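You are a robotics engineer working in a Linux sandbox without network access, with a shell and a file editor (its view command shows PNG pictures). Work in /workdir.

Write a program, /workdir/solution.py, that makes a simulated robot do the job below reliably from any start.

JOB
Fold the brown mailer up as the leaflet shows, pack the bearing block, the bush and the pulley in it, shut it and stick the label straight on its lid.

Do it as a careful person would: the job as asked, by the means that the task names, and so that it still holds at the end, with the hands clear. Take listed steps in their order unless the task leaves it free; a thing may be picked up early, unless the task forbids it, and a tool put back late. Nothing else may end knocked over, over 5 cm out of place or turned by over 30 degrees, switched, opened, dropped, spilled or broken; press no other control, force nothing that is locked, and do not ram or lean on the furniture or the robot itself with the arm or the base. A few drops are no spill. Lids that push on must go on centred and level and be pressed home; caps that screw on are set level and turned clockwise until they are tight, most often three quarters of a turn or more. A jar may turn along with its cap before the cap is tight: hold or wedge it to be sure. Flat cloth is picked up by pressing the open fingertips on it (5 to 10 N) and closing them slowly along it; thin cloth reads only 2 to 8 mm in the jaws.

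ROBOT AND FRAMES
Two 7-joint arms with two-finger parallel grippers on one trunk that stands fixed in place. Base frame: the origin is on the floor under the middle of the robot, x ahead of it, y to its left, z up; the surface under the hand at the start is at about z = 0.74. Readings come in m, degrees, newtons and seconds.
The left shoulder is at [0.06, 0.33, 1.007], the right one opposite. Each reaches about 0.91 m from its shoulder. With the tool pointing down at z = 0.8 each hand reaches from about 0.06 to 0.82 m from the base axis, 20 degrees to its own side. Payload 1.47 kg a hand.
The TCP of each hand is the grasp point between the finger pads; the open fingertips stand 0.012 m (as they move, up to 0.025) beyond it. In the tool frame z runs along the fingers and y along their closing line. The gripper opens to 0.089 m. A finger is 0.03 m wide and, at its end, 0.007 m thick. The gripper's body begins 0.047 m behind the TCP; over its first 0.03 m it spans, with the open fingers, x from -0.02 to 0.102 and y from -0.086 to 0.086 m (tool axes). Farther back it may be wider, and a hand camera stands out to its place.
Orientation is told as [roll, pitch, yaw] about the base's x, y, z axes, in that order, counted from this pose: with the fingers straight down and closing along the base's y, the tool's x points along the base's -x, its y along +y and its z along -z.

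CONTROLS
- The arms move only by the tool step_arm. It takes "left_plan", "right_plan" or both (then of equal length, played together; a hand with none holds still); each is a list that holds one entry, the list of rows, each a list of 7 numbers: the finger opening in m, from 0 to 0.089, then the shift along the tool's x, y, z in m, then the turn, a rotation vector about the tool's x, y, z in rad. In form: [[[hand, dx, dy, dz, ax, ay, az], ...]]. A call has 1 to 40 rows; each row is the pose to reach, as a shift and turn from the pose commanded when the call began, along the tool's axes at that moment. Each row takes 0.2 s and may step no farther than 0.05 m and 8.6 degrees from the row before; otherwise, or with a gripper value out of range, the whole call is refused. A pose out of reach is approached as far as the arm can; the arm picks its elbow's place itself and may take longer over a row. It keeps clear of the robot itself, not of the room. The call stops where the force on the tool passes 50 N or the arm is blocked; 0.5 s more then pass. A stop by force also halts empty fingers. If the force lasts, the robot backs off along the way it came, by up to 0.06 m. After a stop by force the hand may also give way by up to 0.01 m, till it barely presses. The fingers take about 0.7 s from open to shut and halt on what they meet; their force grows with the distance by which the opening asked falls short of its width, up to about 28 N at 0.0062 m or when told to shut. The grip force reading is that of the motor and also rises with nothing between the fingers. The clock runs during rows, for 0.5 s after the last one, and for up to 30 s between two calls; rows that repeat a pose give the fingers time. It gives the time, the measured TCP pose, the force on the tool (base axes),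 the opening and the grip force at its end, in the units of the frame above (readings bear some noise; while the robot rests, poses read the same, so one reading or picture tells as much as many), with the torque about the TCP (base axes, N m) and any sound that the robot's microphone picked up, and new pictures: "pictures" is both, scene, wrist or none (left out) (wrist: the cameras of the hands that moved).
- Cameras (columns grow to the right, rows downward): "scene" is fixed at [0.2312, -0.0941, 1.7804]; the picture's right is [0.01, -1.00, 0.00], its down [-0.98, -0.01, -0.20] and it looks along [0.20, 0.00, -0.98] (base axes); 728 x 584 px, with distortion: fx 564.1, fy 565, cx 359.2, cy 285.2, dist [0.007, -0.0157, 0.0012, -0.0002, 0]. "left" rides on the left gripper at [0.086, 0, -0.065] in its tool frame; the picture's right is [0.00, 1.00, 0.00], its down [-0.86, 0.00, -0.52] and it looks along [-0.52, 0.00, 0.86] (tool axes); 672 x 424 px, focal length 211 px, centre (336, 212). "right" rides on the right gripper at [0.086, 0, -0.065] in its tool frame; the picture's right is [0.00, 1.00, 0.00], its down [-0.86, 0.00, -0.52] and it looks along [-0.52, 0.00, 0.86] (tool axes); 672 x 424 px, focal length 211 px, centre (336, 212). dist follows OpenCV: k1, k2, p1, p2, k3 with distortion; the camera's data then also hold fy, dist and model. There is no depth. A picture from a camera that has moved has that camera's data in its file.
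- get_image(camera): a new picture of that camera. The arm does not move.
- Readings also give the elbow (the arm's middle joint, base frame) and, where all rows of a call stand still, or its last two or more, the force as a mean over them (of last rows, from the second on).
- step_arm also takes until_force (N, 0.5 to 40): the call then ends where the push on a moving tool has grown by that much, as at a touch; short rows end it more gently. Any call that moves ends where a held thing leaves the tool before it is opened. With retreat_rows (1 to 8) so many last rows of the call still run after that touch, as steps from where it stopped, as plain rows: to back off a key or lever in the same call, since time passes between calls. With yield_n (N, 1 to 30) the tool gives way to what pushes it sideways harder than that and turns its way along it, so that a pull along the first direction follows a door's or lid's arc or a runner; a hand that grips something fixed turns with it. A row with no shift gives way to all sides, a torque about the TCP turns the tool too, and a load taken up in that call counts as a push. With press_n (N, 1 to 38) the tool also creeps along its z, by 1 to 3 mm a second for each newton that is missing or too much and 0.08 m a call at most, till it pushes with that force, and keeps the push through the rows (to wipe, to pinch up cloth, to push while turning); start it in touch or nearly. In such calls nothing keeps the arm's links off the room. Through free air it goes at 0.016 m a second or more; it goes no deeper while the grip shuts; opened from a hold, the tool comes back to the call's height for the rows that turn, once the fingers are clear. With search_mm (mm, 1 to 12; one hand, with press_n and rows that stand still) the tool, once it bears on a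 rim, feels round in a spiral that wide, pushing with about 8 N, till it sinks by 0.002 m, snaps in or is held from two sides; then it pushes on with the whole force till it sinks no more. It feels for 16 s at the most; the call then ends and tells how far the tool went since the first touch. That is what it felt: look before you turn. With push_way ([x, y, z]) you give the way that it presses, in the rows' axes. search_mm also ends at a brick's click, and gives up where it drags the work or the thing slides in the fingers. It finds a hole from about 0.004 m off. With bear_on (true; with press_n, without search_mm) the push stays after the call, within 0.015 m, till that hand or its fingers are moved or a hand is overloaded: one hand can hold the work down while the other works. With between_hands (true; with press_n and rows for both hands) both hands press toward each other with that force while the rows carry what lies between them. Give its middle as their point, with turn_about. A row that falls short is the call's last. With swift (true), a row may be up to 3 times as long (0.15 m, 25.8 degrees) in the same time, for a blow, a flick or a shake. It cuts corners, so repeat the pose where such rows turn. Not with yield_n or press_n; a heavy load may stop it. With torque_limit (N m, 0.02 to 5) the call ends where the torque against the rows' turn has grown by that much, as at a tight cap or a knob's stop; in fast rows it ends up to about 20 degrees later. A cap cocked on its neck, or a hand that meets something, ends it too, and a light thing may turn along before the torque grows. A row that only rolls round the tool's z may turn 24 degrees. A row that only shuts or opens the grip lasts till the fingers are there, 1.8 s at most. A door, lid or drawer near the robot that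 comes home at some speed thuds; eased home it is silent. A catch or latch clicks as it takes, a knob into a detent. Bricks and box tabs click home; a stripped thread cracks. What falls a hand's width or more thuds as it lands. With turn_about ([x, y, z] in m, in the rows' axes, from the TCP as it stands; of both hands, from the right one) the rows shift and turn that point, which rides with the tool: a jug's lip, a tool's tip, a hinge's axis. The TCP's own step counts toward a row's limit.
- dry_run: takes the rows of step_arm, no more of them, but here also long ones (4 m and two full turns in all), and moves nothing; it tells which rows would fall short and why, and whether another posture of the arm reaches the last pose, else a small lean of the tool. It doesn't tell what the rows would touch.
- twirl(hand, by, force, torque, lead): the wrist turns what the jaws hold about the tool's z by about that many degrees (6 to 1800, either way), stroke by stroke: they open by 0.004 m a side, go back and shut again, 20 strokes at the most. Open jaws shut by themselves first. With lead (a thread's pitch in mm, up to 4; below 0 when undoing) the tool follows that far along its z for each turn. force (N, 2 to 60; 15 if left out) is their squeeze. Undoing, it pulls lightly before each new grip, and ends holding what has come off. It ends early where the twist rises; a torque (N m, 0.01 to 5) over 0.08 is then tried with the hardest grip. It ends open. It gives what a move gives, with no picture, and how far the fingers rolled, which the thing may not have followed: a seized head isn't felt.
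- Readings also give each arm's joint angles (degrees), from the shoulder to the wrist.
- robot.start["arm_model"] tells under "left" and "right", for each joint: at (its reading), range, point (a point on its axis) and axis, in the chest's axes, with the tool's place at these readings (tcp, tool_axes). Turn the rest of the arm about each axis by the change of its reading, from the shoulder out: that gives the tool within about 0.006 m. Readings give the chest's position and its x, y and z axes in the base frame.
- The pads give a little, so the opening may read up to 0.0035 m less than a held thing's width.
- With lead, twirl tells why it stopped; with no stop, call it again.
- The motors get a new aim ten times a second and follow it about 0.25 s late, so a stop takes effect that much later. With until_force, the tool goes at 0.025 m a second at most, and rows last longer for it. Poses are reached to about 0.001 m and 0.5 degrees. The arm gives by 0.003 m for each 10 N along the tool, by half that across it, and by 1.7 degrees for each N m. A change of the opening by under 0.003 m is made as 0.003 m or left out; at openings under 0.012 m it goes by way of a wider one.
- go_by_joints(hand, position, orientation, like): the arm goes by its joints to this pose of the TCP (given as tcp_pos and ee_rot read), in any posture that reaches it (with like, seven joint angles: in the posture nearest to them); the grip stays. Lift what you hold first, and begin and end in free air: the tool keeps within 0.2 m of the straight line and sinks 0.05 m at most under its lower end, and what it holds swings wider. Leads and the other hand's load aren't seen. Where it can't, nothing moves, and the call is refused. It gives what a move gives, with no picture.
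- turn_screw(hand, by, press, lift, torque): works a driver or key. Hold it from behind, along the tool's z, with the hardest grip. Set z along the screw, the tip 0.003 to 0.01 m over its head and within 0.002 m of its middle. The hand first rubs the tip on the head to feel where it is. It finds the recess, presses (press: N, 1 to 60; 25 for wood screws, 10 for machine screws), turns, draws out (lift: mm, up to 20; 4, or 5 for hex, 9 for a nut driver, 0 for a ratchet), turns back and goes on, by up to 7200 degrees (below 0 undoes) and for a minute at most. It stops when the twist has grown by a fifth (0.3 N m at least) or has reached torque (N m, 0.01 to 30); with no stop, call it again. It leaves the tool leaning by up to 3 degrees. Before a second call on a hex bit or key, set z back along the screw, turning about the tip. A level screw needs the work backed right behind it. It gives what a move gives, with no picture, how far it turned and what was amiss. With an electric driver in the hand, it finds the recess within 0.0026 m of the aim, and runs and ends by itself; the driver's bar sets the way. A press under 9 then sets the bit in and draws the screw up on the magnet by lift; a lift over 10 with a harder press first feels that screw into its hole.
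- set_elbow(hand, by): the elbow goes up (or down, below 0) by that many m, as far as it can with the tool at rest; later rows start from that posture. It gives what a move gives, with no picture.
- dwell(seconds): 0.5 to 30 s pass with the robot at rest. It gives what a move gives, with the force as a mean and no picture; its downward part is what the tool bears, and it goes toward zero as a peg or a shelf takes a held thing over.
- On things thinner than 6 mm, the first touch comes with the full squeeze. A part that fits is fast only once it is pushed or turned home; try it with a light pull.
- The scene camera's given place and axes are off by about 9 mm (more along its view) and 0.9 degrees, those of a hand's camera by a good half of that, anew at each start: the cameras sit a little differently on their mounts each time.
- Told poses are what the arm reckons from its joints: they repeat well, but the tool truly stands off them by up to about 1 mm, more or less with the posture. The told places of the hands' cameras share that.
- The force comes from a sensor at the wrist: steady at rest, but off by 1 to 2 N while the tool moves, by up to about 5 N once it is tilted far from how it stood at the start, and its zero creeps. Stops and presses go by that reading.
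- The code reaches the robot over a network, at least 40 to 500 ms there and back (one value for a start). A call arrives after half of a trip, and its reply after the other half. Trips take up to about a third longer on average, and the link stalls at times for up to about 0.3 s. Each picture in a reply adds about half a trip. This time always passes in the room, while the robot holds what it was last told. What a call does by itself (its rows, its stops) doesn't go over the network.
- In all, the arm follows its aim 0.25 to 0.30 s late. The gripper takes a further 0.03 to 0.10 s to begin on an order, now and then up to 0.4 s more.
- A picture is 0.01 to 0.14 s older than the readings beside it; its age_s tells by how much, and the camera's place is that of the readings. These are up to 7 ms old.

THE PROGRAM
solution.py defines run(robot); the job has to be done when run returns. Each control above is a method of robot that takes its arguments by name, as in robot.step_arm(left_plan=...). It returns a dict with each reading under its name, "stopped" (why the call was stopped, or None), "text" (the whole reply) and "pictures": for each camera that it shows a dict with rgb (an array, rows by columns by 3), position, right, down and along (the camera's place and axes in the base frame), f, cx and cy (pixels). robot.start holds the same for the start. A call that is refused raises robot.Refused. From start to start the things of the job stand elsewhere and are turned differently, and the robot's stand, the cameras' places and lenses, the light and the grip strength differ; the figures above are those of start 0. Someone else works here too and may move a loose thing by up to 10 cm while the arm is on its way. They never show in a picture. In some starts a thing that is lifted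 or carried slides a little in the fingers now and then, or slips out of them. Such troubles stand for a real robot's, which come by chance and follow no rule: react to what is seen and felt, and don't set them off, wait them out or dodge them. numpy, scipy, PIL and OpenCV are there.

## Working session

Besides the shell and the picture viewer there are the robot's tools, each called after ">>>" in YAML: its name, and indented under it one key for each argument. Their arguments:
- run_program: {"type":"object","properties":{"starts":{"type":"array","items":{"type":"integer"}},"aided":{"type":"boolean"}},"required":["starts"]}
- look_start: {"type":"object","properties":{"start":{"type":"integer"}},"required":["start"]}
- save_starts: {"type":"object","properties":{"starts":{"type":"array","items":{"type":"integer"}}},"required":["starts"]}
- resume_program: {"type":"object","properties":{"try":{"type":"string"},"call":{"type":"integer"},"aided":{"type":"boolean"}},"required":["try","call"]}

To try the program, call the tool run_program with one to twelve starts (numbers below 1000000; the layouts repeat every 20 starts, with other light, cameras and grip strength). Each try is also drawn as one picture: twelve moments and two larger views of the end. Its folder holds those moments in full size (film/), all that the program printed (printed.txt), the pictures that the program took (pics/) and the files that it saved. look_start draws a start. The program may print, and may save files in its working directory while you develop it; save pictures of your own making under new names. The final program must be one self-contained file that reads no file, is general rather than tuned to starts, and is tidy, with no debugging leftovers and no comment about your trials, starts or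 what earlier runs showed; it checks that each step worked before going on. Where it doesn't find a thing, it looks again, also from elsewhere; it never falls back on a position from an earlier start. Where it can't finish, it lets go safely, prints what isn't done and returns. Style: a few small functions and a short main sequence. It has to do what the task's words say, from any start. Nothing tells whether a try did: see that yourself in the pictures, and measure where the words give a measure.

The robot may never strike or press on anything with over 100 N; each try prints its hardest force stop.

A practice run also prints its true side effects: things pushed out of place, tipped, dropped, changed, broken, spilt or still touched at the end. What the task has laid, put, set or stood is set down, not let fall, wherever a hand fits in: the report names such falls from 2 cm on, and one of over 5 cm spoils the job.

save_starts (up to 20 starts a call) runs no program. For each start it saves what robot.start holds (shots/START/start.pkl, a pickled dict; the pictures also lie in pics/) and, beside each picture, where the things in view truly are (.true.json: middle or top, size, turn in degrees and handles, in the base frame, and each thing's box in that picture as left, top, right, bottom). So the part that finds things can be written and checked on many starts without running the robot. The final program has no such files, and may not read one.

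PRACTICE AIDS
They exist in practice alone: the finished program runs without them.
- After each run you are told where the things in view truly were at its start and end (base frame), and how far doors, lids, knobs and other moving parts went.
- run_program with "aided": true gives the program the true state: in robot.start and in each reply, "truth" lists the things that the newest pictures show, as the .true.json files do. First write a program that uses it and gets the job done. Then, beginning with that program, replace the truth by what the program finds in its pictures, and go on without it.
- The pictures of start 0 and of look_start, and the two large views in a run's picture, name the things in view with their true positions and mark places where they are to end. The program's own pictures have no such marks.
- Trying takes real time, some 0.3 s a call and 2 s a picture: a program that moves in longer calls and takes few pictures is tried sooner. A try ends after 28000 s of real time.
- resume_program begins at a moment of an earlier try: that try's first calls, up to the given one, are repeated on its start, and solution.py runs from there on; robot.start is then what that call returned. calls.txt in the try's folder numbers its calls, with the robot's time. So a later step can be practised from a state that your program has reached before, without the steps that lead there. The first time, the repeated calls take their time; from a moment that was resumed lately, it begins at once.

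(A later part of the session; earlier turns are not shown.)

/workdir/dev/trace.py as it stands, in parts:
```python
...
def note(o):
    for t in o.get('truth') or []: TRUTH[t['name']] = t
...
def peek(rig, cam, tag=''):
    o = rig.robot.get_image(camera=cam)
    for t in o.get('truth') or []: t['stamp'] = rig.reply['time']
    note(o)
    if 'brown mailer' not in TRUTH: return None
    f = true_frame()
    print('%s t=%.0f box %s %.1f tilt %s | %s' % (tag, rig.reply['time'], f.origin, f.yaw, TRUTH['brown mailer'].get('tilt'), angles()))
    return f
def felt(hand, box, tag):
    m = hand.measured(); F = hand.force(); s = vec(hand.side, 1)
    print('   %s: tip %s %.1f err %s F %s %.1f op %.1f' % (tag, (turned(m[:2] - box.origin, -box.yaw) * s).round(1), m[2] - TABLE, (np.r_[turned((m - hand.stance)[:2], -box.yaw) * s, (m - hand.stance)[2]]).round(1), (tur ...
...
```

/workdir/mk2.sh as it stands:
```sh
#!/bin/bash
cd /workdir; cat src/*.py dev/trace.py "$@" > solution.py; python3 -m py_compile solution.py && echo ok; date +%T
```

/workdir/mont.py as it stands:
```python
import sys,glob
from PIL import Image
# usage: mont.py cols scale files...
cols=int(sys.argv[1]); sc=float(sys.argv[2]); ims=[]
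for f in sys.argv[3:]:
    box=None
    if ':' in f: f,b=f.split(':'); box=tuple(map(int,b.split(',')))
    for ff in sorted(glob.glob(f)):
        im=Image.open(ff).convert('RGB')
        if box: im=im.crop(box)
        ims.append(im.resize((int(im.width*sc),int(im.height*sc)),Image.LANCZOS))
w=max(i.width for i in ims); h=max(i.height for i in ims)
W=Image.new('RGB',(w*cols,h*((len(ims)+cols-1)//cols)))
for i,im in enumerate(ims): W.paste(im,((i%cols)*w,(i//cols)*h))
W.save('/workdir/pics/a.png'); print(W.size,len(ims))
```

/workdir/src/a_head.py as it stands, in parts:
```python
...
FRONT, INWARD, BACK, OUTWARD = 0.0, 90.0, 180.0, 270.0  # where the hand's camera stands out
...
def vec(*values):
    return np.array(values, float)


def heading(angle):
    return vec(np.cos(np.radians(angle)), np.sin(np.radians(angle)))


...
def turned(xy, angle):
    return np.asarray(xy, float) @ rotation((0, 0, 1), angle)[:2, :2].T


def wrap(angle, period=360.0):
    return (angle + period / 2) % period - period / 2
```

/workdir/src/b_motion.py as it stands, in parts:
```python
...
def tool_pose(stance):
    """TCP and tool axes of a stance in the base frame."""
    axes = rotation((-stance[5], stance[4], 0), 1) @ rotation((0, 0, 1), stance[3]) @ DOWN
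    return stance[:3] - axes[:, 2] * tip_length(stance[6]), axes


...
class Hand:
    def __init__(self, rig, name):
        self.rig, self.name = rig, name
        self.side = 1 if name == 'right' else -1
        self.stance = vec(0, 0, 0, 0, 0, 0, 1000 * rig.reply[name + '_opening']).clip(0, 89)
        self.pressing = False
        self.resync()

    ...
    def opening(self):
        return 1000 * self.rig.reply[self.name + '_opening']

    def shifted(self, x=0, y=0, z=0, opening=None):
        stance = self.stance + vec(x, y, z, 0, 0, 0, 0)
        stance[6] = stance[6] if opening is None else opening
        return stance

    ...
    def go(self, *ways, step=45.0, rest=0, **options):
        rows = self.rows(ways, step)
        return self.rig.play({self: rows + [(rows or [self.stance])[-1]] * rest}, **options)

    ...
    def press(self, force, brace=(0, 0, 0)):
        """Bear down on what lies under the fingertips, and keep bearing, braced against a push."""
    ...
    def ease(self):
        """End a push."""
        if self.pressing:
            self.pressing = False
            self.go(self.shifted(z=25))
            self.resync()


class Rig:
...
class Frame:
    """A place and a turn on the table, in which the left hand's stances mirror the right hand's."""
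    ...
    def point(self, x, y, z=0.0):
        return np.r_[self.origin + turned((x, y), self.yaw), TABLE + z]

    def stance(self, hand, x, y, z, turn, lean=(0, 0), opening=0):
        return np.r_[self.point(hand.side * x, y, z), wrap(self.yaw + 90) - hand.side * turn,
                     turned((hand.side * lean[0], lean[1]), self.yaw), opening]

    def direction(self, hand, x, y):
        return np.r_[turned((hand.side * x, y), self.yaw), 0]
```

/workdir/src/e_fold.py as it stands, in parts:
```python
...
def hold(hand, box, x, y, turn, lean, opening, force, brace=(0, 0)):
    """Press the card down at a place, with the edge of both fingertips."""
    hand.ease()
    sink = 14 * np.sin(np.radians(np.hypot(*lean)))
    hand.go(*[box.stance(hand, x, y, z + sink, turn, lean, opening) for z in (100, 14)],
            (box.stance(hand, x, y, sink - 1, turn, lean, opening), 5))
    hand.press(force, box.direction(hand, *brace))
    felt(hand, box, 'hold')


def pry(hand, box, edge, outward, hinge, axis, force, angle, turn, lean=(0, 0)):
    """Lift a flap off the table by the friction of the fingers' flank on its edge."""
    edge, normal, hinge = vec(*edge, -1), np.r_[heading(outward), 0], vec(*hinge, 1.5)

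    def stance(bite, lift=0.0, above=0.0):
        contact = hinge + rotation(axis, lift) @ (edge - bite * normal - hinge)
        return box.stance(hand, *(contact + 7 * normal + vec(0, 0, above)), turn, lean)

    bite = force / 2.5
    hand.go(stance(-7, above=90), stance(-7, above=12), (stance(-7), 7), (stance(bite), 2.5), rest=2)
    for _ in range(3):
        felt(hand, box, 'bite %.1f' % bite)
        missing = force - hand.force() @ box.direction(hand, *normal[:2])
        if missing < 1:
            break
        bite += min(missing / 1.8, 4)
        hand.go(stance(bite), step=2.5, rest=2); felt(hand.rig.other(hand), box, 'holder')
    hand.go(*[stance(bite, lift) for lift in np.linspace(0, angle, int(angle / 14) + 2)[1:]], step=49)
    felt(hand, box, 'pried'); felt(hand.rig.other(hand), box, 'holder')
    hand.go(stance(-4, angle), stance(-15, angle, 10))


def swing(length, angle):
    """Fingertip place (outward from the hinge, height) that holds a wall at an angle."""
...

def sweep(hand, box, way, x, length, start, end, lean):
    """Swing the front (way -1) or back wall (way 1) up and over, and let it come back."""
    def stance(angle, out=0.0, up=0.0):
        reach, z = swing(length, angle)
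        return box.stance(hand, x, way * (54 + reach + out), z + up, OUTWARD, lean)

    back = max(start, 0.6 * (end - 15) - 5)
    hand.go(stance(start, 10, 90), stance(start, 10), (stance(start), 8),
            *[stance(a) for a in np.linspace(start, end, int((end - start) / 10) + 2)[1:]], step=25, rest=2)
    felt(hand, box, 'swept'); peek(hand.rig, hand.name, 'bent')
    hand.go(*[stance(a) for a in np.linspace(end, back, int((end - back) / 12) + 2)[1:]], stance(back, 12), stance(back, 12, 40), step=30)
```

View /workdir/pics/leaf5.png

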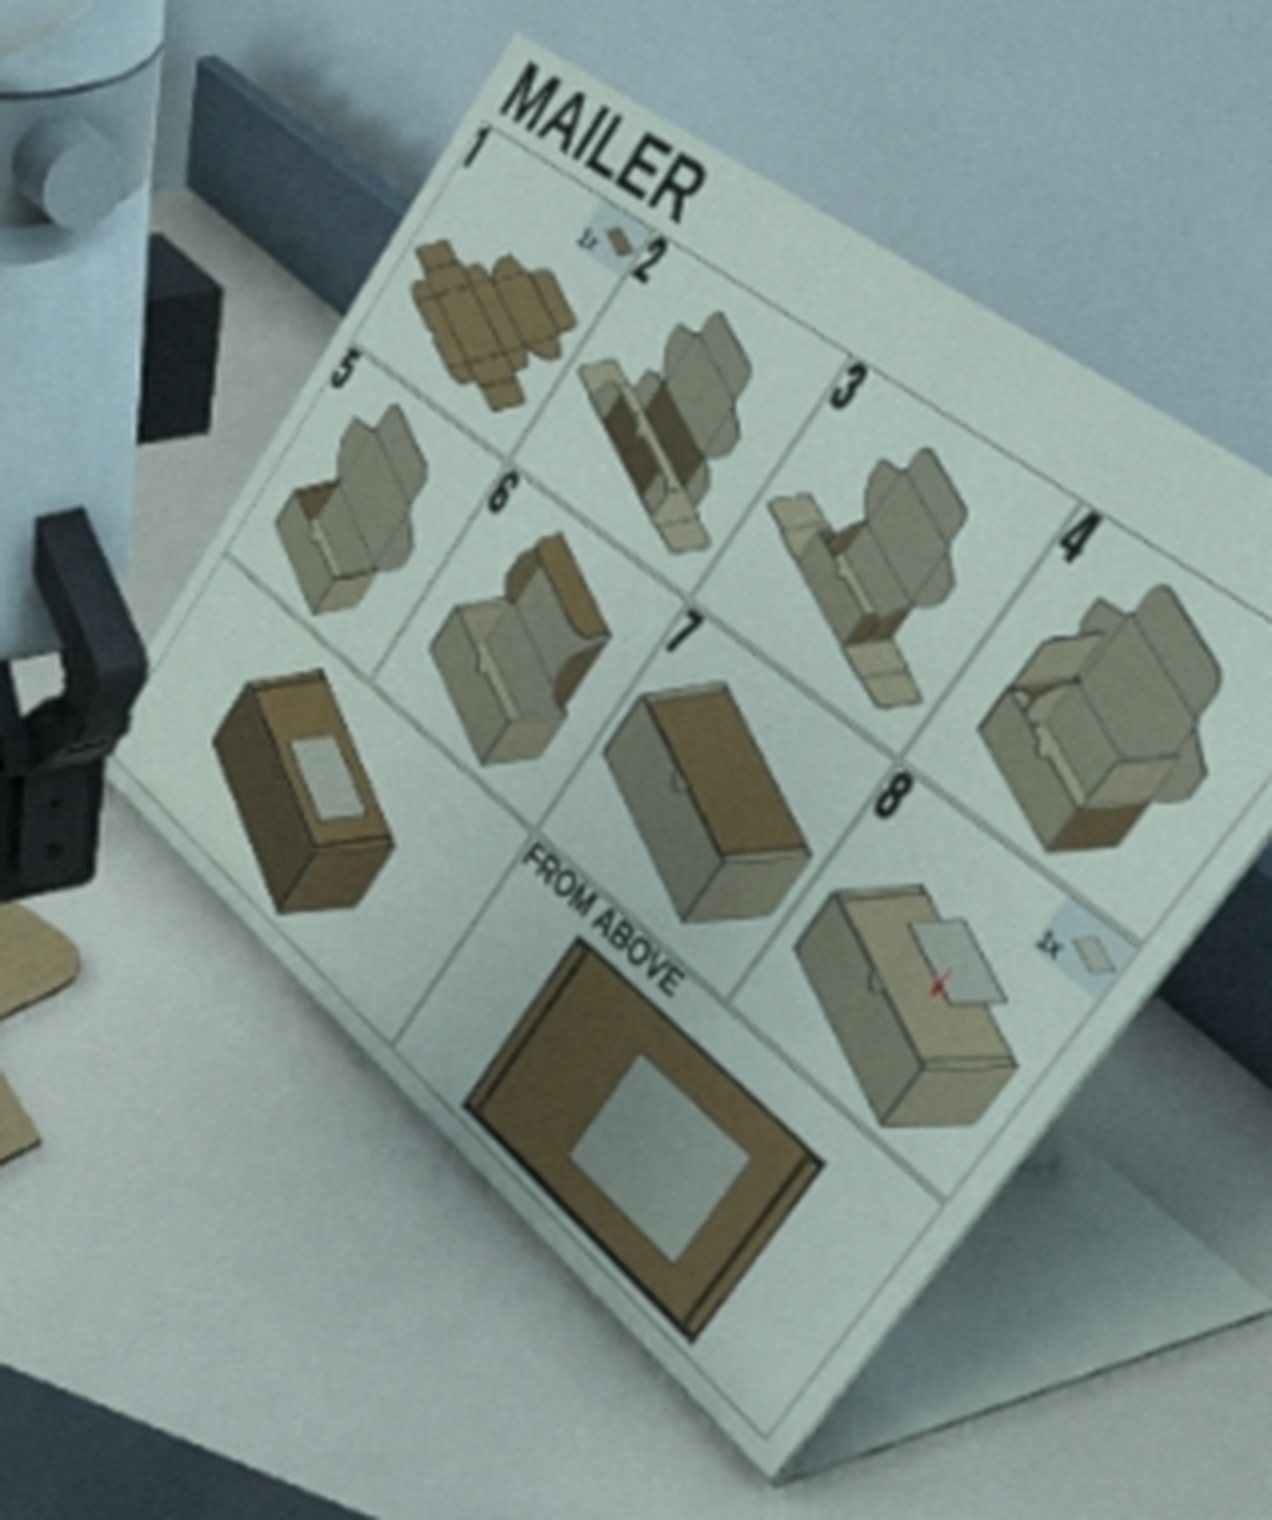

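```bash
cd /workdir && ls runs | tail -5 && cat runs/030_start17/calls.txt | cut -c1-160 && cat runs/030_start17/printed.txt && ls runs/030_start17 runs/030_start17/pics runs/030_start17/film
```

```text
026_start17
027_start17
028_start17
029_start17
030_start17
1 5.2 s go_by_joints
2 10.9 s go_by_joints
3 11.7 s go_by_joints
4 12.6 s go_by_joints
5 15.9 s step_arm
6 17.4 s step_arm
7 18.8 s step_arm
8 20.1 s step_arm
9 21.4 s step_arm
10 24.2 s step_arm
11 24.4 s get_image
12 27.7 s step_arm
13 29.2 s step_arm
14 30.7 s step_arm
15 31.9 s step_arm
16 32.0 s get_image
17 36.4 s step_arm
18 36.5 s get_image
19 38.9 s step_arm
20 39.1 s get_image
21 40.6 s step_arm
22 41.9 s step_arm
23 43.2 s step_arm
24 46.5 s step_arm
25 49.9 s step_arm
26 51.2 s step_arm
27 52.5 s step_arm
28 54.3 s step_arm
29 55.4 s step_arm
30 55.5 s get_image
   press: tip [-13.2 487.8] 3.7 err [-1.   2.2  2.8] F [ 6.4 -5.4] 25.2 op 42.8
   press: tip [-13.4 486.1] 3.8 err [-4.2  6.7  2.8] F [ 1.8 -0.6] 28.2 op 43.2
   press: tip [-13.4 485.6] 3.4 err [-4.8 10.   2.4] F [1.5 2.9] 29.6 op 44.0
   hold: tip [-36.2   9. ] 3.2 err [-6.2 10.7  2.2] F [0.8 4.2] 30.3 op 44.0
held t=24 box [474.  21.] -85.3 tilt 0 | 
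   bite 6.0: tip [  40.3 -122.9] -0.2 err [ 0.3 -4.9  0.8] F [ 1.5 -9.6] 7.6 op 0.0
   holder: tip [-35.3   7.8] 3.2 err [-6.3 10.6  2.2] F [-0.2  4.1] 30.4 op 44.0
   bite 9.0: tip [  40.4 -122.5] -0.4 err [ 0.4 -7.4  0.6] F [  1.6 -14.5] 10.3 op 0.0
   pried: tip [  40.3 -109. ] 37.0 err [ 0.3 -8.  -0.9] F [  1.3 -14.9] 5.5 op 0.0
   holder: tip [-35.3   7.8] 3.2 err [-6.3 10.6  2.2] F [-0.1  4.2] 30.4 op 44.0
front pried t=32 box [474.  21.] -85.3 tilt 0 | fw=13
   swept: tip [ 46.5 -70.6] 47.7 err [ 1.5 -2.1 -1.3] F [ 2.3 -6.1] 1.9 op 0.0
bent t=36 box [474.  21.] -85.3 tilt 0 | fw=88
front 90 t=39 box [474.  21.] -85.3 tilt 0 | fw=44
   press: tip [-13.4 484.7] 3.2 err [-5.3 11.1  2.2] F [0.5 3.3] 30.8 op 44.0
   press: tip [-13.3 485.1] 3.3 err [-5.1  8.3  2.3] F [ 2.3 -0.5] 32.7 op 43.2
   press: tip [-13.4 485.4] 3.4 err [-6.   7.3  2.4] F [ 1.3 -1.2] 31.9 op 43.5
   bite 3.6: tip [109.5 213.6] 0.6 err [0.4 2.5 1.6] F [-0.   5.1] -0.3 op 0.0
   holder: tip [-35.3   8.4] 3.5 err [-6.6  6.6  2.5] F [ 0.4 -0.4] 30.0 op 43.2
   bite 5.9: tip [109.7 213.1] 1.2 err [1.4 4.2 2.2] F [0.2 7.7] -0.1 op 0.0
   holder: tip [-35.2   8.2] 3.5 err [-6.6  6.4  2.5] F [ 0.5 -0.7] 30.2 op 43.2
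   bite 6.8: tip [110.1 212.6] 1.3 err [2.  4.6 2.3] F [0.7 8.8] -0.3 op 0.0
   pried: tip [108.2 125. ] 134.0 err [ 0.2 -0.2 -0.1] F [0.  0.2] -0.3 op 0.0
   holder: tip [-35.5   8. ] 3.4 err [-6.9  6.3  2.4] F [ 0.6 -1.5] 31.8 op 43.5
back pried t=55 box [473.  21.] -86.0 tilt 0 | bw=10 fw=44 lid=-2
runs/030_start17:
calls.txt
film
film.png
pics
printed.txt
solution.py

runs/030_start17/film:
00_0s.png
01_5s.png
02_11s.png
03_16s.png
04_21s.png
05_28s.png
06_28s.png
07_36s.png
08_42s.png
09_50s.png
10_55s.png
11_56s.png

runs/030_start17/pics:
015_right.json
015_right.png
021_right.json
021_right.png
024_right.json
024_right.png
026_right.json
026_right.png
039_right.json
039_right.png
```

```bash
cd /workdir && python3 - <<'EOF'
import re
s=open('src/e_fold.py').read()
s=s.replace("edge, normal, hinge = vec(*edge, -1), np.r_[heading(outward), 0], vec(*hinge, 1.5)",
"normal, hinge = np.r_[heading(outward), 0], vec(*hinge, 1.5)\n    edge = vec(*edge, -1 - 0.3 * force * max(0.0, normal[1]))")
a=s.index('def sweep')
s=s[:a]+'''def sweep(hand, box, way, x, length, start, end, lean):
    """Swing the front (way -1) or back wall (way 1) up and over, and let it come back."""
    def stance(angle, out=0.0, up=0.0):
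        reach, z = swing(length, angle)
        return box.stance(hand, x, way * (54 + reach + out), z + up, OUTWARD, lean)

    back = max(start, 0.6 * (end - 15) - 5)
    bite = [(stance(a, -np.interp(a, (15, 35), (4, 0))), 25) for a in np.linspace(start, end, int((end - start) / 10) + 2)]
    hand.go(stance(start, 15, 90), stance(start, 15), (stance(start), 10), *bite, rest=2)
    felt(hand, box, 'swept'); peek(hand.rig, hand.name, 'bent')
    hand.go(*[stance(a) for a in np.linspace(end, back, int((end - back) / 12) + 2)[1:]], stance(back, 15), stance(back, 15, 40), step=35)
'''
open('src/e_fold.py','w').write(s)
EOF
cat > dev/m1.py <<'EOF'
def run(robot):
    rig = Rig(robot); L, R = rig.left, rig.right; note(robot.start)
    box = Frame(473.5, 21.5, -85.5)
    hold(L, box, -22, 0, OUTWARD, (8, 0), 30, 31, (0, 7))
    R.go(box.stance(R, 120, -130, 130, OUTWARD))
    pry(R, box, (32, -117), -90, (0, -54), (-1, 0, 0), 15, 45, OUTWARD)
    sweep(R, box, -1, 72, 63, 12, 78, (12, 0))
    box = peek(rig, 'right', 'front 78')
    L.press(31, box.direction(L, 1, -3))
    R.go(box.stance(R, 170, -60, 130, OUTWARD), box.stance(R, 150, 150, 130, OUTWARD))
    pry(R, box, (108, 207.9), 71.2, (0, 54), (1, 0, 0), 10, 36, OUTWARD + 18.8)
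    box = peek(rig, 'right', 'back pried')
    sweep(R, box, 1, 110, 158, 6, 78, (10, 0))
    box = peek(rig, 'right', 'back 78')
    L.ease()
    L.go(L.shifted(z=90))
    hold(L, box, 185, 0, OUTWARD, (8, 0), 40, 28)
    sweep(R, box, 1, 110, 158, 33, 165, (10, 0))
    box = peek(rig, 'right', 'back done')
    R.go(box.stance(R, 220, 80, 180, OUTWARD), box.stance(R, 200, -100, 150, OUTWARD))
    sweep(R, box, -1, 30, 63, 33, 165, (0, -12))
    box = peek(rig, 'right', 'front done')
EOF
./mk2.sh dev/m1.py
```

```text
ok
07:58:54
```

>>> resume_program:
  try: "028_start17"
  call: 2
  aided: true

```text
start 17: the program crashed; ended at 15 s after 1 calls; force stops 0; side effects: none; picture: runs/031_start17/film.png
truly, at the start (base frame, m): brown mailer middle [0.473, 0.022, 0.741], turned -86.0 degrees; bearing block middle [0.496, 0.302, 0.748], turned 92.0 degrees; brown mailer inside top [0.477, 0.022, 0.743], turned -86.0 degrees; bush middle [0.608, 0.188, 0.748], turned 167.0 degrees; pulley middle [0.346, 0.29, 0.748], turned -176.0 degrees; label middle [0.515, -0.321, 0.815], turned -123.0 degrees; brown mailer left inner wall middle [0.457, 0.22, 0.741], turned to 0.0 degrees (shut 90.0, open 0.0); brown mailer right outer wall middle [0.483, -0.108, 0.741], turned to -0.0 degrees (shut 90.0, open 0.0); brown mailer left wall top middle [0.46, 0.186, 0.741], turned to 0.0 degrees (shut 90.0, open 0.0); brown mailer right wall top middle [0.486, -0.142, 0.741], turned to 0.0 degrees (shut 90.0, open 0.0); brown mailer right back ear middle [0.566, -0.09, 0.741], turned to 0.0 degrees (shut 90.0, open 0.0); brown mailer left front ear middle [0.38, 0.134, 0.741], turned to -0.0 degrees (shut 90.0, open 0.0); brown mailer left outer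 wall middle [0.463, 0.152, 0.741], turned to -0.0 degrees (shut 90.0, open 0.0); brown mailer right inner wall middle [0.489, -0.177, 0.741], turned to 0.0 degrees (shut 90.0, open 0.0); brown mailer right front ear middle [0.398, -0.103, 0.741], turned to -0.0 degrees (shut 90.0, open 0.0); brown mailer back wall middle [0.558, 0.029, 0.741], turned to -0.0 degrees (shut 90.0, open 0.0)
truly, at the end (base frame, m): brown mailer middle [0.473, 0.022, 0.741], turned -86.0 degrees; bearing block middle [0.496, 0.302, 0.748], turned 92.0 degrees; brown mailer inside top [0.477, 0.022, 0.743], turned -86.0 degrees; bush middle [0.608, 0.188, 0.748], turned 167.0 degrees; pulley middle [0.346, 0.29, 0.748], turned -176.0 degrees; label middle [0.515, -0.321, 0.815], turned -123.0 degrees; brown mailer left wall top middle [0.46, 0.186, 0.741], turned to 0.0 degrees (shut 90.0, open 0.0); brown mailer left inner wall middle [0.457, 0.22, 0.741], turned to 0.0 degrees (shut 90.0, open 0.0); brown mailer left outer wall middle [0.463, 0.152, 0.741], turned to -0.0 degrees (shut 90.0, open 0.0); brown mailer left front ear middle [0.38, 0.134, 0.741], turned to -0.0 degrees (shut 90.0, open 0.0); brown mailer left back ear middle [0.547, 0.147, 0.741], turned to 0.0 degrees (shut 90.0, open 0.0); brown mailer right inner wall middle [0.489, -0.177, 0.741], turned to 0.0 degrees (shut 90.0, open 0.0); label feeder middle [0.557, -0.349, 0.777], turned -123.0 degrees; brown mailer right wall top middle [0.486, -0.142, 0.741], turned to 0.0 degrees (shut 90.0, open 0.0); brown mailer right outer wall middle [0.483, -0.108, 0.741], turned to -0.0 degrees (shut 90.0, open 0.0); brown mailer front wall middle [0.388, 0.015, 0.741], turned to 0.0 degrees (shut 90.0, open 0.0)
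truly, parts that move: brown mailer left inner wall turns from 90 (shut) to 0 (open) degrees: 0 at the start, 0 to 0 on the way, 0 at the end; brown mailer right outer wall turns from 90 (shut) to 0 (open) degrees: -0 at the start, -0 to -0 on the way, -0 at the end; brown mailer left wall top turns from 90 (shut) to 0 (open) degrees: 0 at the start, 0 to 0 on the way, 0 at the end; brown mailer right wall top turns from 90 (shut) to 0 (open) degrees: 0 at the start, 0 to 0 on the way, 0 at the end; brown mailer right back ear turns from 90 (shut) to 0 (open) degrees: 0 at the start, 0 to 0 on the way, 0 at the end; brown mailer left front ear turns from 90 (shut) to 0 (open) degrees: -0 at the start, -0 to -0 on the way, -0 at the end; brown mailer left outer wall turns from 90 (shut) to 0 (open) degrees: -0 at the start, -0 to -0 on the way, -0 at the end; brown mailer right inner wall turns from 90 (shut) to 0 (open) degrees: 0 at the start, 0 to 0 on the way, 0 at the end
  posture t=15 left [-101, -116, 47, 129, 88, 140, 175]
Traceback (most recent call last):
  File "solution.py", line 308, in run
    hold(L, box, -22, 0, OUTWARD, (8, 0), 30, 31, (0, 7))
    ~~~~^^^^^^^^^^^^^^^^^^^^^^^^^^^^^^^^^^^^^^^^^^^^^^^^^
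  File "solution.py", line 224, in hold
    hand.go(*[box.stance(hand, x, y, z + sink, turn, lean, opening) for z in (100, 14)],
    ~~~~~~~^^^^^^^^^^^^^^^^^^^^^^^^^^^^^^^^^^^^^^^^^^^^^^^^^^^^^^^^^^^^^^^^^^^^^^^^^^^^^
  File "solution.py", line 113, in go
    return self.rig.play({self: rows + [(rows or [self.stance])[-1]] * rest}, **options)
           ~~~~~~~~~~~~~^^^^^^^^^^^^^^^^^^^^^^^^^^^^^^^^^^^^^^^^^^^^^^^^^^^^^^^^^^^^^^^^
  File "solution.py", line 179, in play
    raise Trouble('a pose is out of reach')
<run_path>.Trouble: a pose is out of reach
```

```bash
cd /workdir && python3 - <<'EOF'
s=open('src/b_motion.py').read()
s=s.replace("""        self.stance = vec(0, 0, 0, 0, 0, 0, 1000 * rig.reply[name + '_opening']).clip(0, 89)
""","""        turn = -self.side * (rig.reply[name + '_joint angles'][6] + 180)
        self.stance = vec(0, 0, 0, turn, 0, 0, np.clip(self.opening(), 0, 89))
""")
open('src/b_motion.py','w').write(s)
EOF
./mk2.sh dev/m1.py
```

```text
ok
07:59:42
```

>>> resume_program:
  try: "028_start17"
  call: 2
  aided: true

```text
start 17: the program crashed; ended at 33 s after 12 calls; force stops 1, the hardest at 50 N; side effects: ship box is still touched; picture: runs/032_start17/film.png
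truly, at the start (base frame, m): brown mailer middle [0.473, 0.022, 0.741], turned -86.0 degrees; bearing block middle [0.496, 0.302, 0.748], turned 92.0 degrees; brown mailer inside top [0.477, 0.022, 0.743], turned -86.0 degrees; bush middle [0.608, 0.188, 0.748], turned 167.0 degrees; pulley middle [0.346, 0.29, 0.748], turned -176.0 degrees; label middle [0.515, -0.321, 0.815], turned -123.0 degrees; brown mailer left inner wall middle [0.457, 0.22, 0.741], turned to 0.0 degrees (shut 90.0, open 0.0); brown mailer right outer wall middle [0.483, -0.108, 0.741], turned to -0.0 degrees (shut 90.0, open 0.0); brown mailer left wall top middle [0.46, 0.186, 0.741], turned to 0.0 degrees (shut 90.0, open 0.0); brown mailer right wall top middle [0.486, -0.142, 0.741], turned to 0.0 degrees (shut 90.0, open 0.0); brown mailer right back ear middle [0.566, -0.09, 0.741], turned to 0.0 degrees (shut 90.0, open 0.0); brown mailer left front ear middle [0.38, 0.134, 0.741], turned to -0.0 degrees (shut 90.0, open 0.0); brown mailer left outer wall middle [0.463, 0.152, 0.741], turned to -0.0 degrees (shut 90.0, open 0.0); brown mailer right inner wall middle [0.489, -0.177, 0.741], turned to 0.0 degrees (shut 90.0, open 0.0); brown mailer right front ear middle [0.398, -0.103, 0.741], turned to -0.0 degrees (shut 90.0, open 0.0); brown mailer back wall middle [0.558, 0.029, 0.741], turned to -0.0 degrees (shut 90.0, open 0.0)
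truly, at the end (base frame, m): brown mailer middle [0.474, 0.021, 0.741], turned -85.0 degrees; bearing block middle [0.496, 0.302, 0.748], turned 92.0 degrees; brown mailer inside top [0.478, 0.022, 0.743], turned -85.0 degrees; bush middle [0.608, 0.188, 0.748], turned 167.0 degrees; pulley middle [0.346, 0.29, 0.748], turned -176.0 degrees; label middle [0.515, -0.321, 0.815], turned -123.0 degrees; brown mailer right front ear middle [0.4, -0.104, 0.748], turned to 0.0 degrees (shut 90.0, open 0.0); brown mailer front wall middle [0.389, 0.015, 0.748], turned to 12.4 degrees (shut 90.0, open 0.0); brown mailer back wall middle [0.559, 0.028, 0.741], turned to -0.0 degrees (shut 90.0, open 0.0); brown mailer right outer wall middle [0.484, -0.108, 0.742], turned to 0.0 degrees (shut 90.0, open 0.0); brown mailer right back ear middle [0.567, -0.09, 0.742], turned to 0.0 degrees (shut 90.0, open 0.0); brown mailer right wall top middle [0.487, -0.143, 0.742], turned to -0.0 degrees (shut 90.0, open 0.0); brown mailer left outer wall middle [0.463, 0.151, 0.742], turned to 0.0 degrees (shut 90.0, open 0.0); brown mailer left front ear middle [0.381, 0.133, 0.748], turned to 0.0 degrees (shut 90.0, open 0.0); brown mailer left back ear middle [0.548, 0.146, 0.742], turned to 0.0 degrees (shut 90.0, open 0.0); brown mailer lid middle [0.642, 0.035, 0.742], turned to 0.0 degrees (shut 90.0, open 0.0)
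truly, parts that move: brown mailer left inner wall turns from 90 (shut) to 0 (open) degrees: 0 at the start, 0 to 0 on the way, 0 at the end; brown mailer right outer wall turns from 90 (shut) to 0 (open) degrees: -0 at the start, -0 to -0 on the way, 0 at the end; brown mailer left wall top turns from 90 (shut) to 0 (open) degrees: 0 at the start, 0 to 0 on the way, 0 at the end; brown mailer right wall top turns from 90 (shut) to 0 (open) degrees: 0 at the start, 0 to 0 on the way, -0 at the end; brown mailer right back ear turns from 90 (shut) to 0 (open) degrees: 0 at the start, 0 to 0 on the way, 0 at the end; brown mailer left front ear turns from 90 (shut) to 0 (open) degrees: -0 at the start, -0 to -0 on the way, 0 at the end; brown mailer left outer wall turns from 90 (shut) to 0 (open) degrees: -0 at the start, -0 to -0 on the way, 0 at the end; brown mailer right inner wall turns from 90 (shut) to 0 (open) degrees: 0 at the start, 0 to 0 on the way, 0 at the end
   press: tip [ -1.8 478. ] 3.9 err [-1.3  2.7  3. ] F [ 5.4 -5.2] 25.3 op 31.6
   press: tip [ -2.  476.3] 4.0 err [-4.   7.1  3. ] F [ 2.4 -0.2] 29.3 op 32.0
   press: tip [ -2. 476.] 3.9 err [-5.  10.4  2.9] F [0.8 2.6] 29.0 op 32.8
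   hold: tip [-23.7  -0.3] 3.9 err [-6.2 11.3  2.9] F [-0.9  4.7] 29.2 op 32.8
   bite 6.0: tip [  32.4 -122.2] -0.3 err [ 0.4 -4.2  0.7] F [ 1.2 -9.4] 6.9 op 0.0
   holder: tip [-23.7  -0.3] 3.9 err [-6.1 11.2  2.9] F [0.2 3.8] 31.2 op 32.8
   bite 9.1: tip [  32.4 -121.8] -0.3 err [ 0.4 -6.9  0.7] F [  2.4 -13.6] 9.3 op 0.0
   holder: tip [-23.7  -0.3] 3.9 err [-6.1 11.2  2.9] F [0.1 3.8] 31.2 op 32.8
   bite 9.9: tip [  32.4 -121.8] -0.3 err [ 0.4 -7.7  0.7] F [  2.5 -14.1] 9.7 op 0.0
   pried: tip [  32.4 -108.8] 36.1 err [ 0.4 -8.5 -1.2] F [  1.6 -15.1] 5.4 op 0.0
   holder: tip [-23.7  -0.3] 3.8 err [-6.1 11.2  2.8] F [0.1 3.9] 31.0 op 32.8
  >> t=33 stopped in row 6 (right hand): the force on the tool passed its limit at 50 N (the readings are from after the stop); the commanded pose is now the measured one
Traceback (most recent call last):
  File "solution.py", line 312, in run
    sweep(R, box, -1, 72, 63, 12, 78, (12, 0))
    ~~~~~^^^^^^^^^^^^^^^^^^^^^^^^^^^^^^^^^^^^^
  File "solution.py", line 271, in sweep
    hand.go(stance(start, 15, 90), stance(start, 15), (stance(start), 10), *bite, rest=2)
    ~~~~~~~^^^^^^^^^^^^^^^^^^^^^^^^^^^^^^^^^^^^^^^^^^^^^^^^^^^^^^^^^^^^^^^^^^^^^^^^^^^^^^
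  File "solution.py", line 114, in go
    return self.rig.play({self: rows + [(rows or [self.stance])[-1]] * rest}, **options)
           ~~~~~~~~~~~~~^^^^^^^^^^^^^^^^^^^^^^^^^^^^^^^^^^^^^^^^^^^^^^^^^^^^^^^^^^^^^^^^
  File "solution.py", line 186, in play
    raise Trouble('the arm was stopped: ' + stopped)
<run_path>.Trouble: the arm was stopped: stopped in row 6 (right hand): the force on the tool passed its limit at 50 N (the readings are from after the stop); the commanded pose is now the measured one
```

```bash
cd /workdir && python3 - <<'EOF'
s=open('src/b_motion.py').read()
a=s.index("    def stance(self, hand, x, y, z, turn"); b=s.index("    def direction")
s=s[:a]+'''    def stance(self, hand, x, y, z, turn, lean=(0, 0), opening=0):
        """The stance whose lowest fingertip corner is at height z."""
        stance = np.r_[self.point(hand.side * x, y, z), wrap(self.yaw + 90) - hand.side * turn,
                       turned((hand.side * lean[0], lean[1]), self.yaw), opening]
        stance[2] += np.abs(tool_pose(stance)[1][2, :2]) @ (15, 7 + opening / 2)
        return stance

'''+s[b:]
open('src/b_motion.py','w').write(s)
s=open('src/e_fold.py').read()
a=s.index("    sink = 14"); b=s.index("    hand.press(force, box.direction(hand, *brace))")
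s=s[:a]+'''    hand.go(*[(box.stance(hand, x, y, z, turn, lean, opening), step) for z, step in ((100, 45), (14, 45), (-1, 5))])
'''+s[b:]
s=s.replace("hand.go(stance(start, 15, 90), stance(start, 15), (stance(start), 10), *bite, rest=2)","hand.go(stance(start, 15, 90), stance(start, 15, 12), (stance(start, 12), 8), (stance(start), 10), *bite, rest=2)")
open('src/e_fold.py','w').write(s)
s=open('dev/m1.py').read()
a=s.index("    hold(L, box, -22"); b=s.index("    sweep(R, box, -1, 72")
s=s[:a]+s[b:]
open('dev/m2.py','w').write(s)
EOF
cat runs/032_start17/calls.txt | tail -4; ./mk2.sh dev/m1.py
```

```text
11 28.6 s step_arm
12 30.0 s step_arm
13 31.1 s step_arm
14 32.9 s step_arm
ok
08:01:13
```

>>> resume_program:
  try: "028_start17"
  call: 2
  aided: true

```text
start 17: the program ran to its end; ended at 95 s after 46 calls; force stops 0; side effects: ship box left inner is still touched; picture: runs/033_start17/film.png
truly, at the start (base frame, m): brown mailer middle [0.473, 0.022, 0.741], turned -86.0 degrees; bearing block middle [0.496, 0.302, 0.748], turned 92.0 degrees; brown mailer inside top [0.477, 0.022, 0.743], turned -86.0 degrees; bush middle [0.608, 0.188, 0.748], turned 167.0 degrees; pulley middle [0.346, 0.29, 0.748], turned -176.0 degrees; label middle [0.515, -0.321, 0.815], turned -123.0 degrees; brown mailer left inner wall middle [0.457, 0.22, 0.741], turned to 0.0 degrees (shut 90.0, open 0.0); brown mailer right outer wall middle [0.483, -0.108, 0.741], turned to -0.0 degrees (shut 90.0, open 0.0); brown mailer left wall top middle [0.46, 0.186, 0.741], turned to 0.0 degrees (shut 90.0, open 0.0); brown mailer right wall top middle [0.486, -0.142, 0.741], turned to 0.0 degrees (shut 90.0, open 0.0); brown mailer right back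 ear middle [0.566, -0.09, 0.741], turned to 0.0 degrees (shut 90.0, open 0.0); brown mailer left front ear middle [0.38, 0.134, 0.741], turned to -0.0 degrees (shut 90.0, open 0.0); brown mailer left outer wall middle [0.463, 0.152, 0.741], turned to -0.0 degrees (shut 90.0, open 0.0); brown mailer right inner wall middle [0.489, -0.177, 0.741], turned to 0.0 degrees (shut 90.0, open 0.0); brown mailer right front ear middle [0.398, -0.103, 0.741], turned to -0.0 degrees (shut 90.0, open 0.0); brown mailer back wall middle [0.558, 0.029, 0.741], turned to -0.0 degrees (shut 90.0, open 0.0)
truly, at the end (base frame, m): brown mailer middle [0.478, 0.025, 0.742], turned -84.0 degrees; bearing block middle [0.496, 0.302, 0.748], turned 92.0 degrees; brown mailer inside top [0.482, 0.025, 0.743], turned -84.0 degrees; bush middle [0.608, 0.188, 0.748], turned 167.0 degrees; pulley middle [0.346, 0.29, 0.748], turned -176.0 degrees; label middle [0.515, -0.321, 0.815], turned -123.0 degrees; brown mailer left inner wall middle [0.458, 0.223, 0.741], turned to 0.6 degrees (shut 90.0, open 0.0); brown mailer left wall top middle [0.462, 0.189, 0.741], turned to -0.5 degrees (shut 90.0, open 0.0); brown mailer left outer wall middle [0.465, 0.154, 0.741], turned to -0.0 degrees (shut 90.0, open 0.0); brown mailer left front ear middle [0.404, 0.136, 0.77], turned to -0.9 degrees (shut 90.0, open 0.0); brown mailer front wall middle [0.417, 0.018, 0.772], turned to 74.9 degrees (shut 90.0, open 0.0); brown mailer left back ear middle [0.55, 0.151, 0.743], turned to 0.0 degrees (shut 90.0, open 0.0); brown mailer right front ear middle [0.429, -0.1, 0.77], turned to -0.9 degrees (shut 90.0, open 0.0); brown mailer right outer wall middle [0.492, -0.105, 0.742], turned to 0.0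 degrees (shut 90.0, open 0.0); brown mailer left lid wing middle [0.636, 0.152, 0.747], turned to 0.0 degrees (shut 90.0, open 0.0); brown mailer back wall middle [0.564, 0.033, 0.743], turned to 3.5 degrees (shut 90.0, open 0.0)
truly, parts that move: brown mailer left inner wall turns from 90 (shut) to 0 (open) degrees: 0 at the start, 0 to 0.6 on the way, 0.6 at the end; brown mailer right outer wall turns from 90 (shut) to 0 (open) degrees: -0 at the start, -0 to 0.1 on the way, 0 at the end; brown mailer left wall top turns from 90 (shut) to 0 (open) degrees: 0 at the start, -0.5 to 0 on the way, -0.5 at the end; brown mailer right wall top turns from 90 (shut) to 0 (open) degrees: 0 at the start, 0 to 0 on the way, 0 at the end; brown mailer right back ear turns from 90 (shut) to 0 (open) degrees: 0 at the start, 0 to 0.1 on the way, 0.1 at the end; brown mailer left front ear turns from 90 (shut) to 0 (open) degrees: -0 at the start, -11.2 to -0 on the way, -0.9 at the end; brown mailer left outer wall turns from 90 (shut) to 0 (open) degrees: -0 at the start, -0 to 0.2 on the way, -0 at the end; brown mailer right inner wall turns from 90 (shut) to 0 (open) degrees: 0 at the start, 0 to 0 on the way, -0 at the end
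2.5 -121.9] -0.0 err [ 0.5 -6.8  1. ] F [  2.3 -13.6] 9.5 op 0.0
   holder: tip [-23.2  -0.8] 3.7 err [-6.2 11.1  2.6] F [0.4 4. ] 31.3 op 32.8
   bite 9.7: tip [  32.5 -121.8] -0.2 err [ 0.5 -7.5  0.8] F [  2.4 -14.2] 9.8 op 0.0
   pried: tip [  32.5 -109.3] 35.7 err [ 0.5 -8.8 -1.7] F [  1.4 -15.4] 5.5 op 0.0
   holder: tip [-23.2  -0.6] 3.7 err [-6.2 11.2  2.6] F [0.2 4.2] 31.1 op 32.8
   swept: tip [ 72.4 -83. ] 50.4 err [ 0.4 -1.4 -0. ] F [-0.6 -4.1] 2.3 op 0.0
bent t=35 box [474.  21.] -85.3 tilt 0 | fw=76
front 78 t=38 box [474.  21.] -85.3 tilt 0 | fw=37
   press: tip [ -1.8 474.6] 3.7 err [-5.4 11.6  2.6] F [0.6 3.6] 31.3 op 32.8
   press: tip [ -1.7 475. ] 3.9 err [-5.2  8.6  2.8] F [ 1.9 -0.4] 32.2 op 32.0
   press: tip [ -1.6 475.2] 3.9 err [-5.7  7.5  2.8] F [ 1.  -1.4] 31.2 op 32.0
   bite 4.0: tip [111.  213.7] -0.2 err [2.  3.  3.6] F [1.4 3.4] 4.4 op 0.0
   holder: tip [-22.7  -0.7] 3.9 err [-6.3  7.   2.8] F [ 1.2 -1.2] 31.2 op 32.0
   bite 7.5: tip [110.5 212.9] -0.0 err [2.7 5.5 3.8] F [1.  9.1] 2.8 op 0.0
   holder: tip [-22.7  -0.7] 3.9 err [-6.3  7.   2.8] F [ 1.3 -1.3] 31.3 op 32.0
   bite 8.1: tip [110.5 212.7] -0.0 err [2.9 5.9 3.8] F [ 0.9 10.2] 2.2 op 0.0
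   pried: tip [107.4 181.8] 82.7 err [-0.3 -0.3 -0.4] F [-0.1  0.1] -0.4 op 0.0
   holder: tip [-22.9  -1.3] 3.7 err [-6.6  6.3  2.6] F [ 1.6 -1.7] 31.5 op 32.0
back pried t=54 box [473.  21.] -86.0 tilt 0 | bw=2 fw=37 lid=-1
   swept: tip [109.5 101.4] 142.9 err [-0.5  0.1  0. ] F [-0.2 -0.1] -0.2 op 0.0
bent t=59 box [473.  21.] -86.0 tilt 0 | bw=3 fw=37 lid=-1
back 78 t=61 box [473.  21.] -86.0 tilt 0 | bw=3 fw=37 lid=-1
  >> t=62 stopped in row 1 (left hand): the held thing left the tool; the commanded pose is now the measured one
   press: tip [205.1 462. ] 3.7 err [-0.5  1.9  2.6] F [ 0.7 -6.1] 24.9 op 42.3
   press: tip [205.4 461.1] 3.6 err [-0.5  4.1  2.5] F [ 0.  -4.2] 26.7 op 42.3
   press: tip [205.3 460.8] 3.5 err [-0.6  5.8  2.4] F [-0.3 -3.3] 26.9 op 42.8
   hold: tip [184.7   0. ] 3.3 err [-1.   6.8  2.2] F [ 0.6 -2. ] 27.8 op 42.8
   swept: tip [109.7 -77. ] 42.5 err [-0.3 -0.3 -0.1] F [-0.1  0.1] -0.6 op 0.0
bent t=80 box [471.  24.] -86.0 tilt 0 | bw=3 fw=37 lid=-1
back done t=83 box [471.  24.] -86.0 tilt 0 | bw=3 fw=37 lid=-1
   swept: tip [ 27.8 -12.6] 28.7 err [-2.2  2.4 11.9] F [ 5.7 -5.9] 23.0 op 0.0
bent t=92 box [478.  25.] -84.2 tilt 0 | bw=4 fw=143 lfe=-11 lid=-1 rfe=-11
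front done t=95 box [478.  25.] -84.2 tilt 0 | bw=4 fw=75 lfe=-1 lid=-1 rfe=-1
```

```bash
cd /workdir && ls runs/033_start17/pics | grep png; python3 mont.py 3 0.8 'runs/033_start17/pics/*.png'; grep -h "169" runs/*/printed.txt | head
```

```text
021_right.png
023_right.png
036_right.png
039_right.png
041_right.png
054_right.png
056_right.png
061_right.png
063_right.png
(1611, 1017) 9
a=8 right t=17.0 p [ 0.3508 -0.0477  0.7742] err [-0.0169 -0.1212  0.3156] F [-0.1  0.  -0.1] open 0.0 
jump right [  29.   -7.   -3.  144.   14.   40. -169.] [33.4, -7.5, -7.4, 144.3, 13.0, 40.1, -168.4] None
```

View /workdir/pics/a.png

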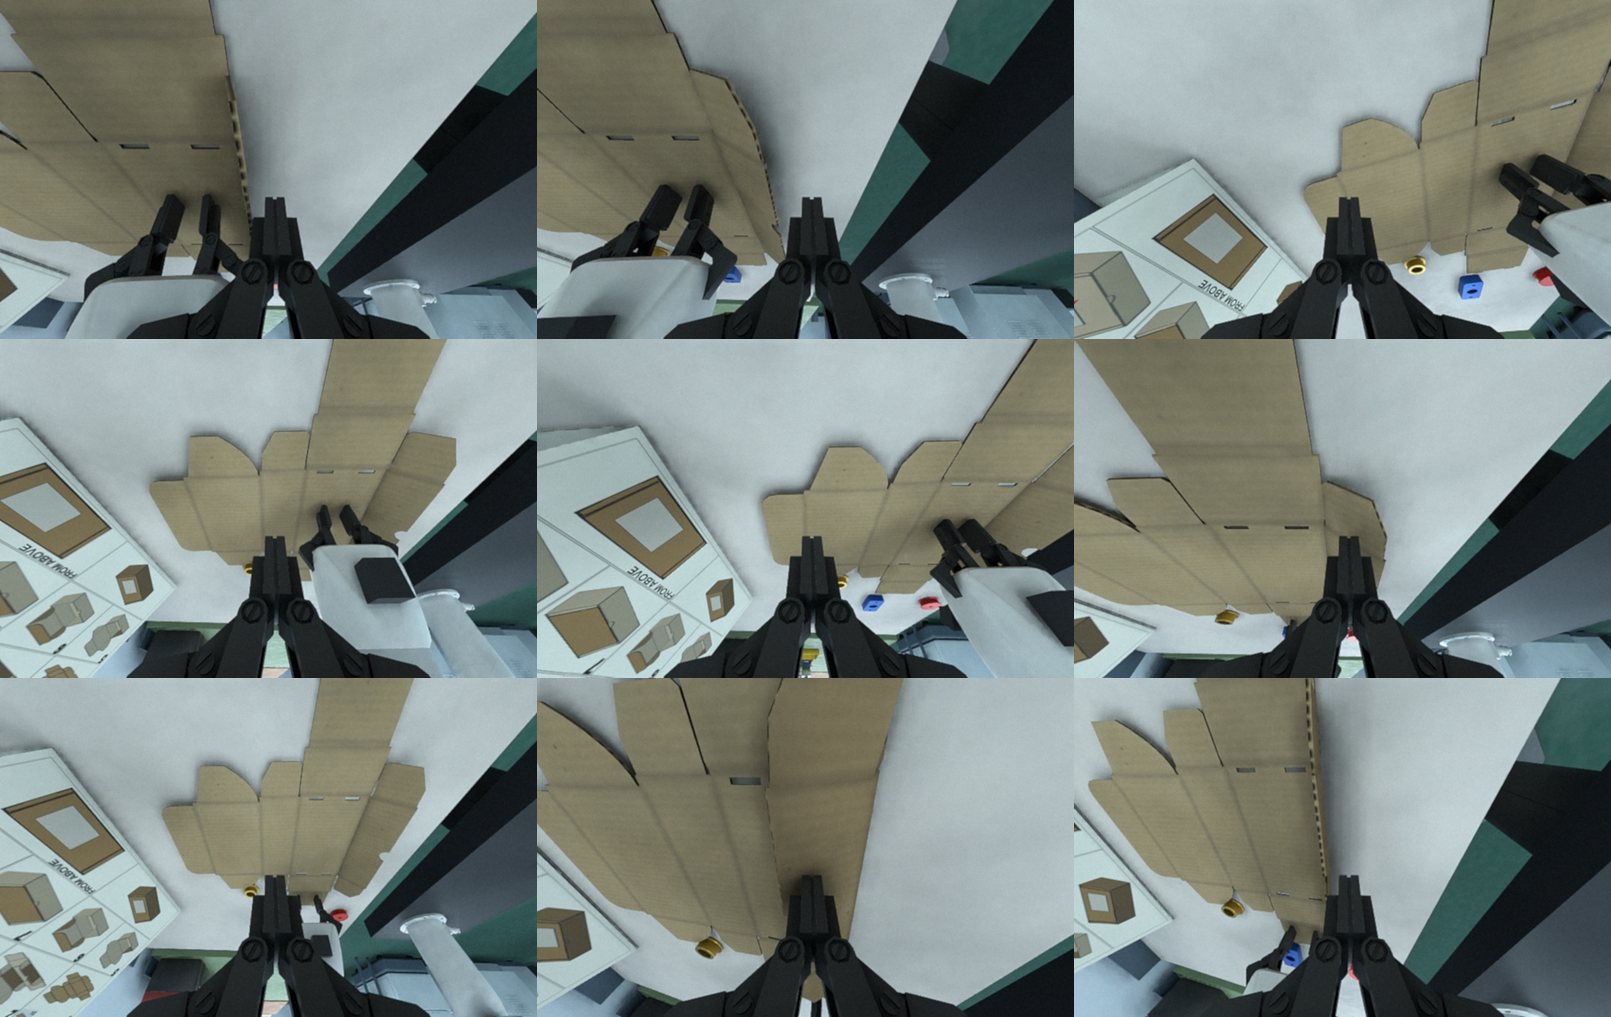

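```bash
cd /workdir && grep -E "[a-z]=1[2-9][0-9]" runs/*/printed.txt | cut -c1-200 | head -30; grep -lE "1[5-7][0-9]\.[0-9]" runs/*/printed.txt | head -30; ls dev
```

```text
runs/010_start17/printed.txt:a=130 [-0.17 -0.04 -0.1 ] {} [0.399, 0.001, 0.741] -88.0
runs/017_start17/printed.txt:a=130 [ 0.14 -0.11 -0.2 ] {'front wall': 0.9} [0.341, 0.009, 0.741] -90.0
runs/021_start17/printed.txt:a=130 [ 71.  -80.   32.9] [-0.17  0.06 -0.28] {} [0.474, 0.021] -86.0
runs/021_start17/printed.txt:a=150 [ 61.3 -79.9  22.4] [-0.16 -0.11 -0.15] {} [0.474, 0.021] -86.0
runs/021_start17/printed.txt:a=150 [ 60.5 -80.2  22. ] [-0.12  0.1  -0.37] {} [0.474, 0.021] -86.0
runs/021_start17/printed.txt:a=172 [ 55.  -79.7   9.3] [-0.09 -0.05 -0.13] {} [0.474, 0.021] -86.0
runs/021_start17/printed.txt:a=150 [ 60.7 -79.9  22.5] [-0.18  0.09 -0.41] {} [0.474, 0.021] -86.0
runs/021_start17/printed.txt:a=130 [ 69.7 -80.3  32.7] [-0.04 -0.12 -0.32] {} [0.474, 0.021] -86.0
runs/022_start17/printed.txt:a=130 [ 71.7 -80.1  32.5] [ 0.05  0.11 -0.21] {'right front ear': 4.7} [0.474, 0.021]
runs/022_start17/printed.txt:a=150 [ 62.2 -80.3  22.2] [ 0.22 -0.01 -0.12] {'right front ear': 4.8} [0.474, 0.021]
runs/022_start17/printed.txt:a=150 [ 62.3 -80.4  22.6] [ 0.08 -0.18 -0.05] {'right front ear': 4.8} [0.474, 0.021]
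runs/022_start17/printed.txt:a=172 [ 56.9 -79.7   9. ] [ 0.05 -0.02 -0.4 ] {'right front ear': 4.8} [0.474, 0.021]
runs/022_start17/printed.txt:a=150 [ 62.6 -80.1  22.8] [ 0.07  0.02 -0.25] {'right front ear': 4.8} [0.474, 0.021]
runs/022_start17/printed.txt:a=130 [ 71.  -79.9  32.4] [ 0.01 -0.03 -0.38] {'right front ear': 4.8} [0.474, 0.021]
runs/023_start17/printed.txt:a=130 [ 71.4 -79.9  32.4] [ 0.32 -0.18 -0.18] {} [0.474, 0.021]
runs/023_start17/printed.txt:a=150 [ 62.1 -80.2  22.2] [ 0.12  0.04 -0.04] {} [0.474, 0.021]
runs/023_start17/printed.txt:a=150 [ 62.3 -80.1  22.8] [ 0.   -0.1  -0.16] {} [0.474, 0.021]
runs/023_start17/printed.txt:a=172 [ 57.4 -80.3   8.8] [ 0.14 -0.14 -0.28] {} [0.474, 0.021]
runs/023_start17/printed.txt:a=150 [ 62.7 -80.1  22.8] [ 0.12 -0.18 -0.48] {} [0.474, 0.021]
runs/023_start17/printed.txt:a=130 [ 71.3 -80.2  32.8] [-0.39 -0.05 -0.33] {} [0.474, 0.021]
runs/025_start17/printed.txt:a=130 [ 70.9 -80.1  33.7] [-0.    0.23  0.94] {'right front ear': 128.3}
runs/025_start17/printed.txt:a=150 [ 62.7 -80.7  22.6] [0.99 0.19 0.38] {'right front ear': 147.8}
runs/025_start17/printed.txt:a=150 [ 62.6 -80.   22.9] [ 0.59 -0.55  0.28] {'right front ear': 147.3}
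runs/025_start17/printed.txt:a=172 [ 57.1 -80.1   9.9] [0.07 0.17 0.54] {'right front ear': 168.9}
runs/025_start17/printed.txt:a=150 [ 62.6 -80.1  22.9] [ 0.21 -0.27  0.31] {'right front ear': 147.6}
runs/025_start17/printed.txt:a=130 [ 71.5 -79.6  32.8] [-0.65 -0.35  0.76] {'right front ear': 129.2}
runs/033_start17/printed.txt:bent t=92 box [478.  25.] -84.2 tilt 0 | bw=4 fw=143 lfe=-11 lid=-1 rfe=-11
runs/003_start17/printed.txt
runs/018_start17/printed.txt
runs/019_start17/printed.txt
runs/020_start17/printed.txt
runs/021_start17/printed.txt
runs/022_start17/printed.txt
runs/023_start17/printed.txt
runs/024_start17/printed.txt
runs/025_start17/printed.txt
runs/026_start17/printed.txt
runs/027_start17/printed.txt
e1.py
e10.py
e2.py
e3.py
e4.py
e5.py
e5b.py
e6.py
e7.py
e8.py
e9.py
gripview.py
kin.py
lib0.py
m1.py
m2.py
trace.py
```

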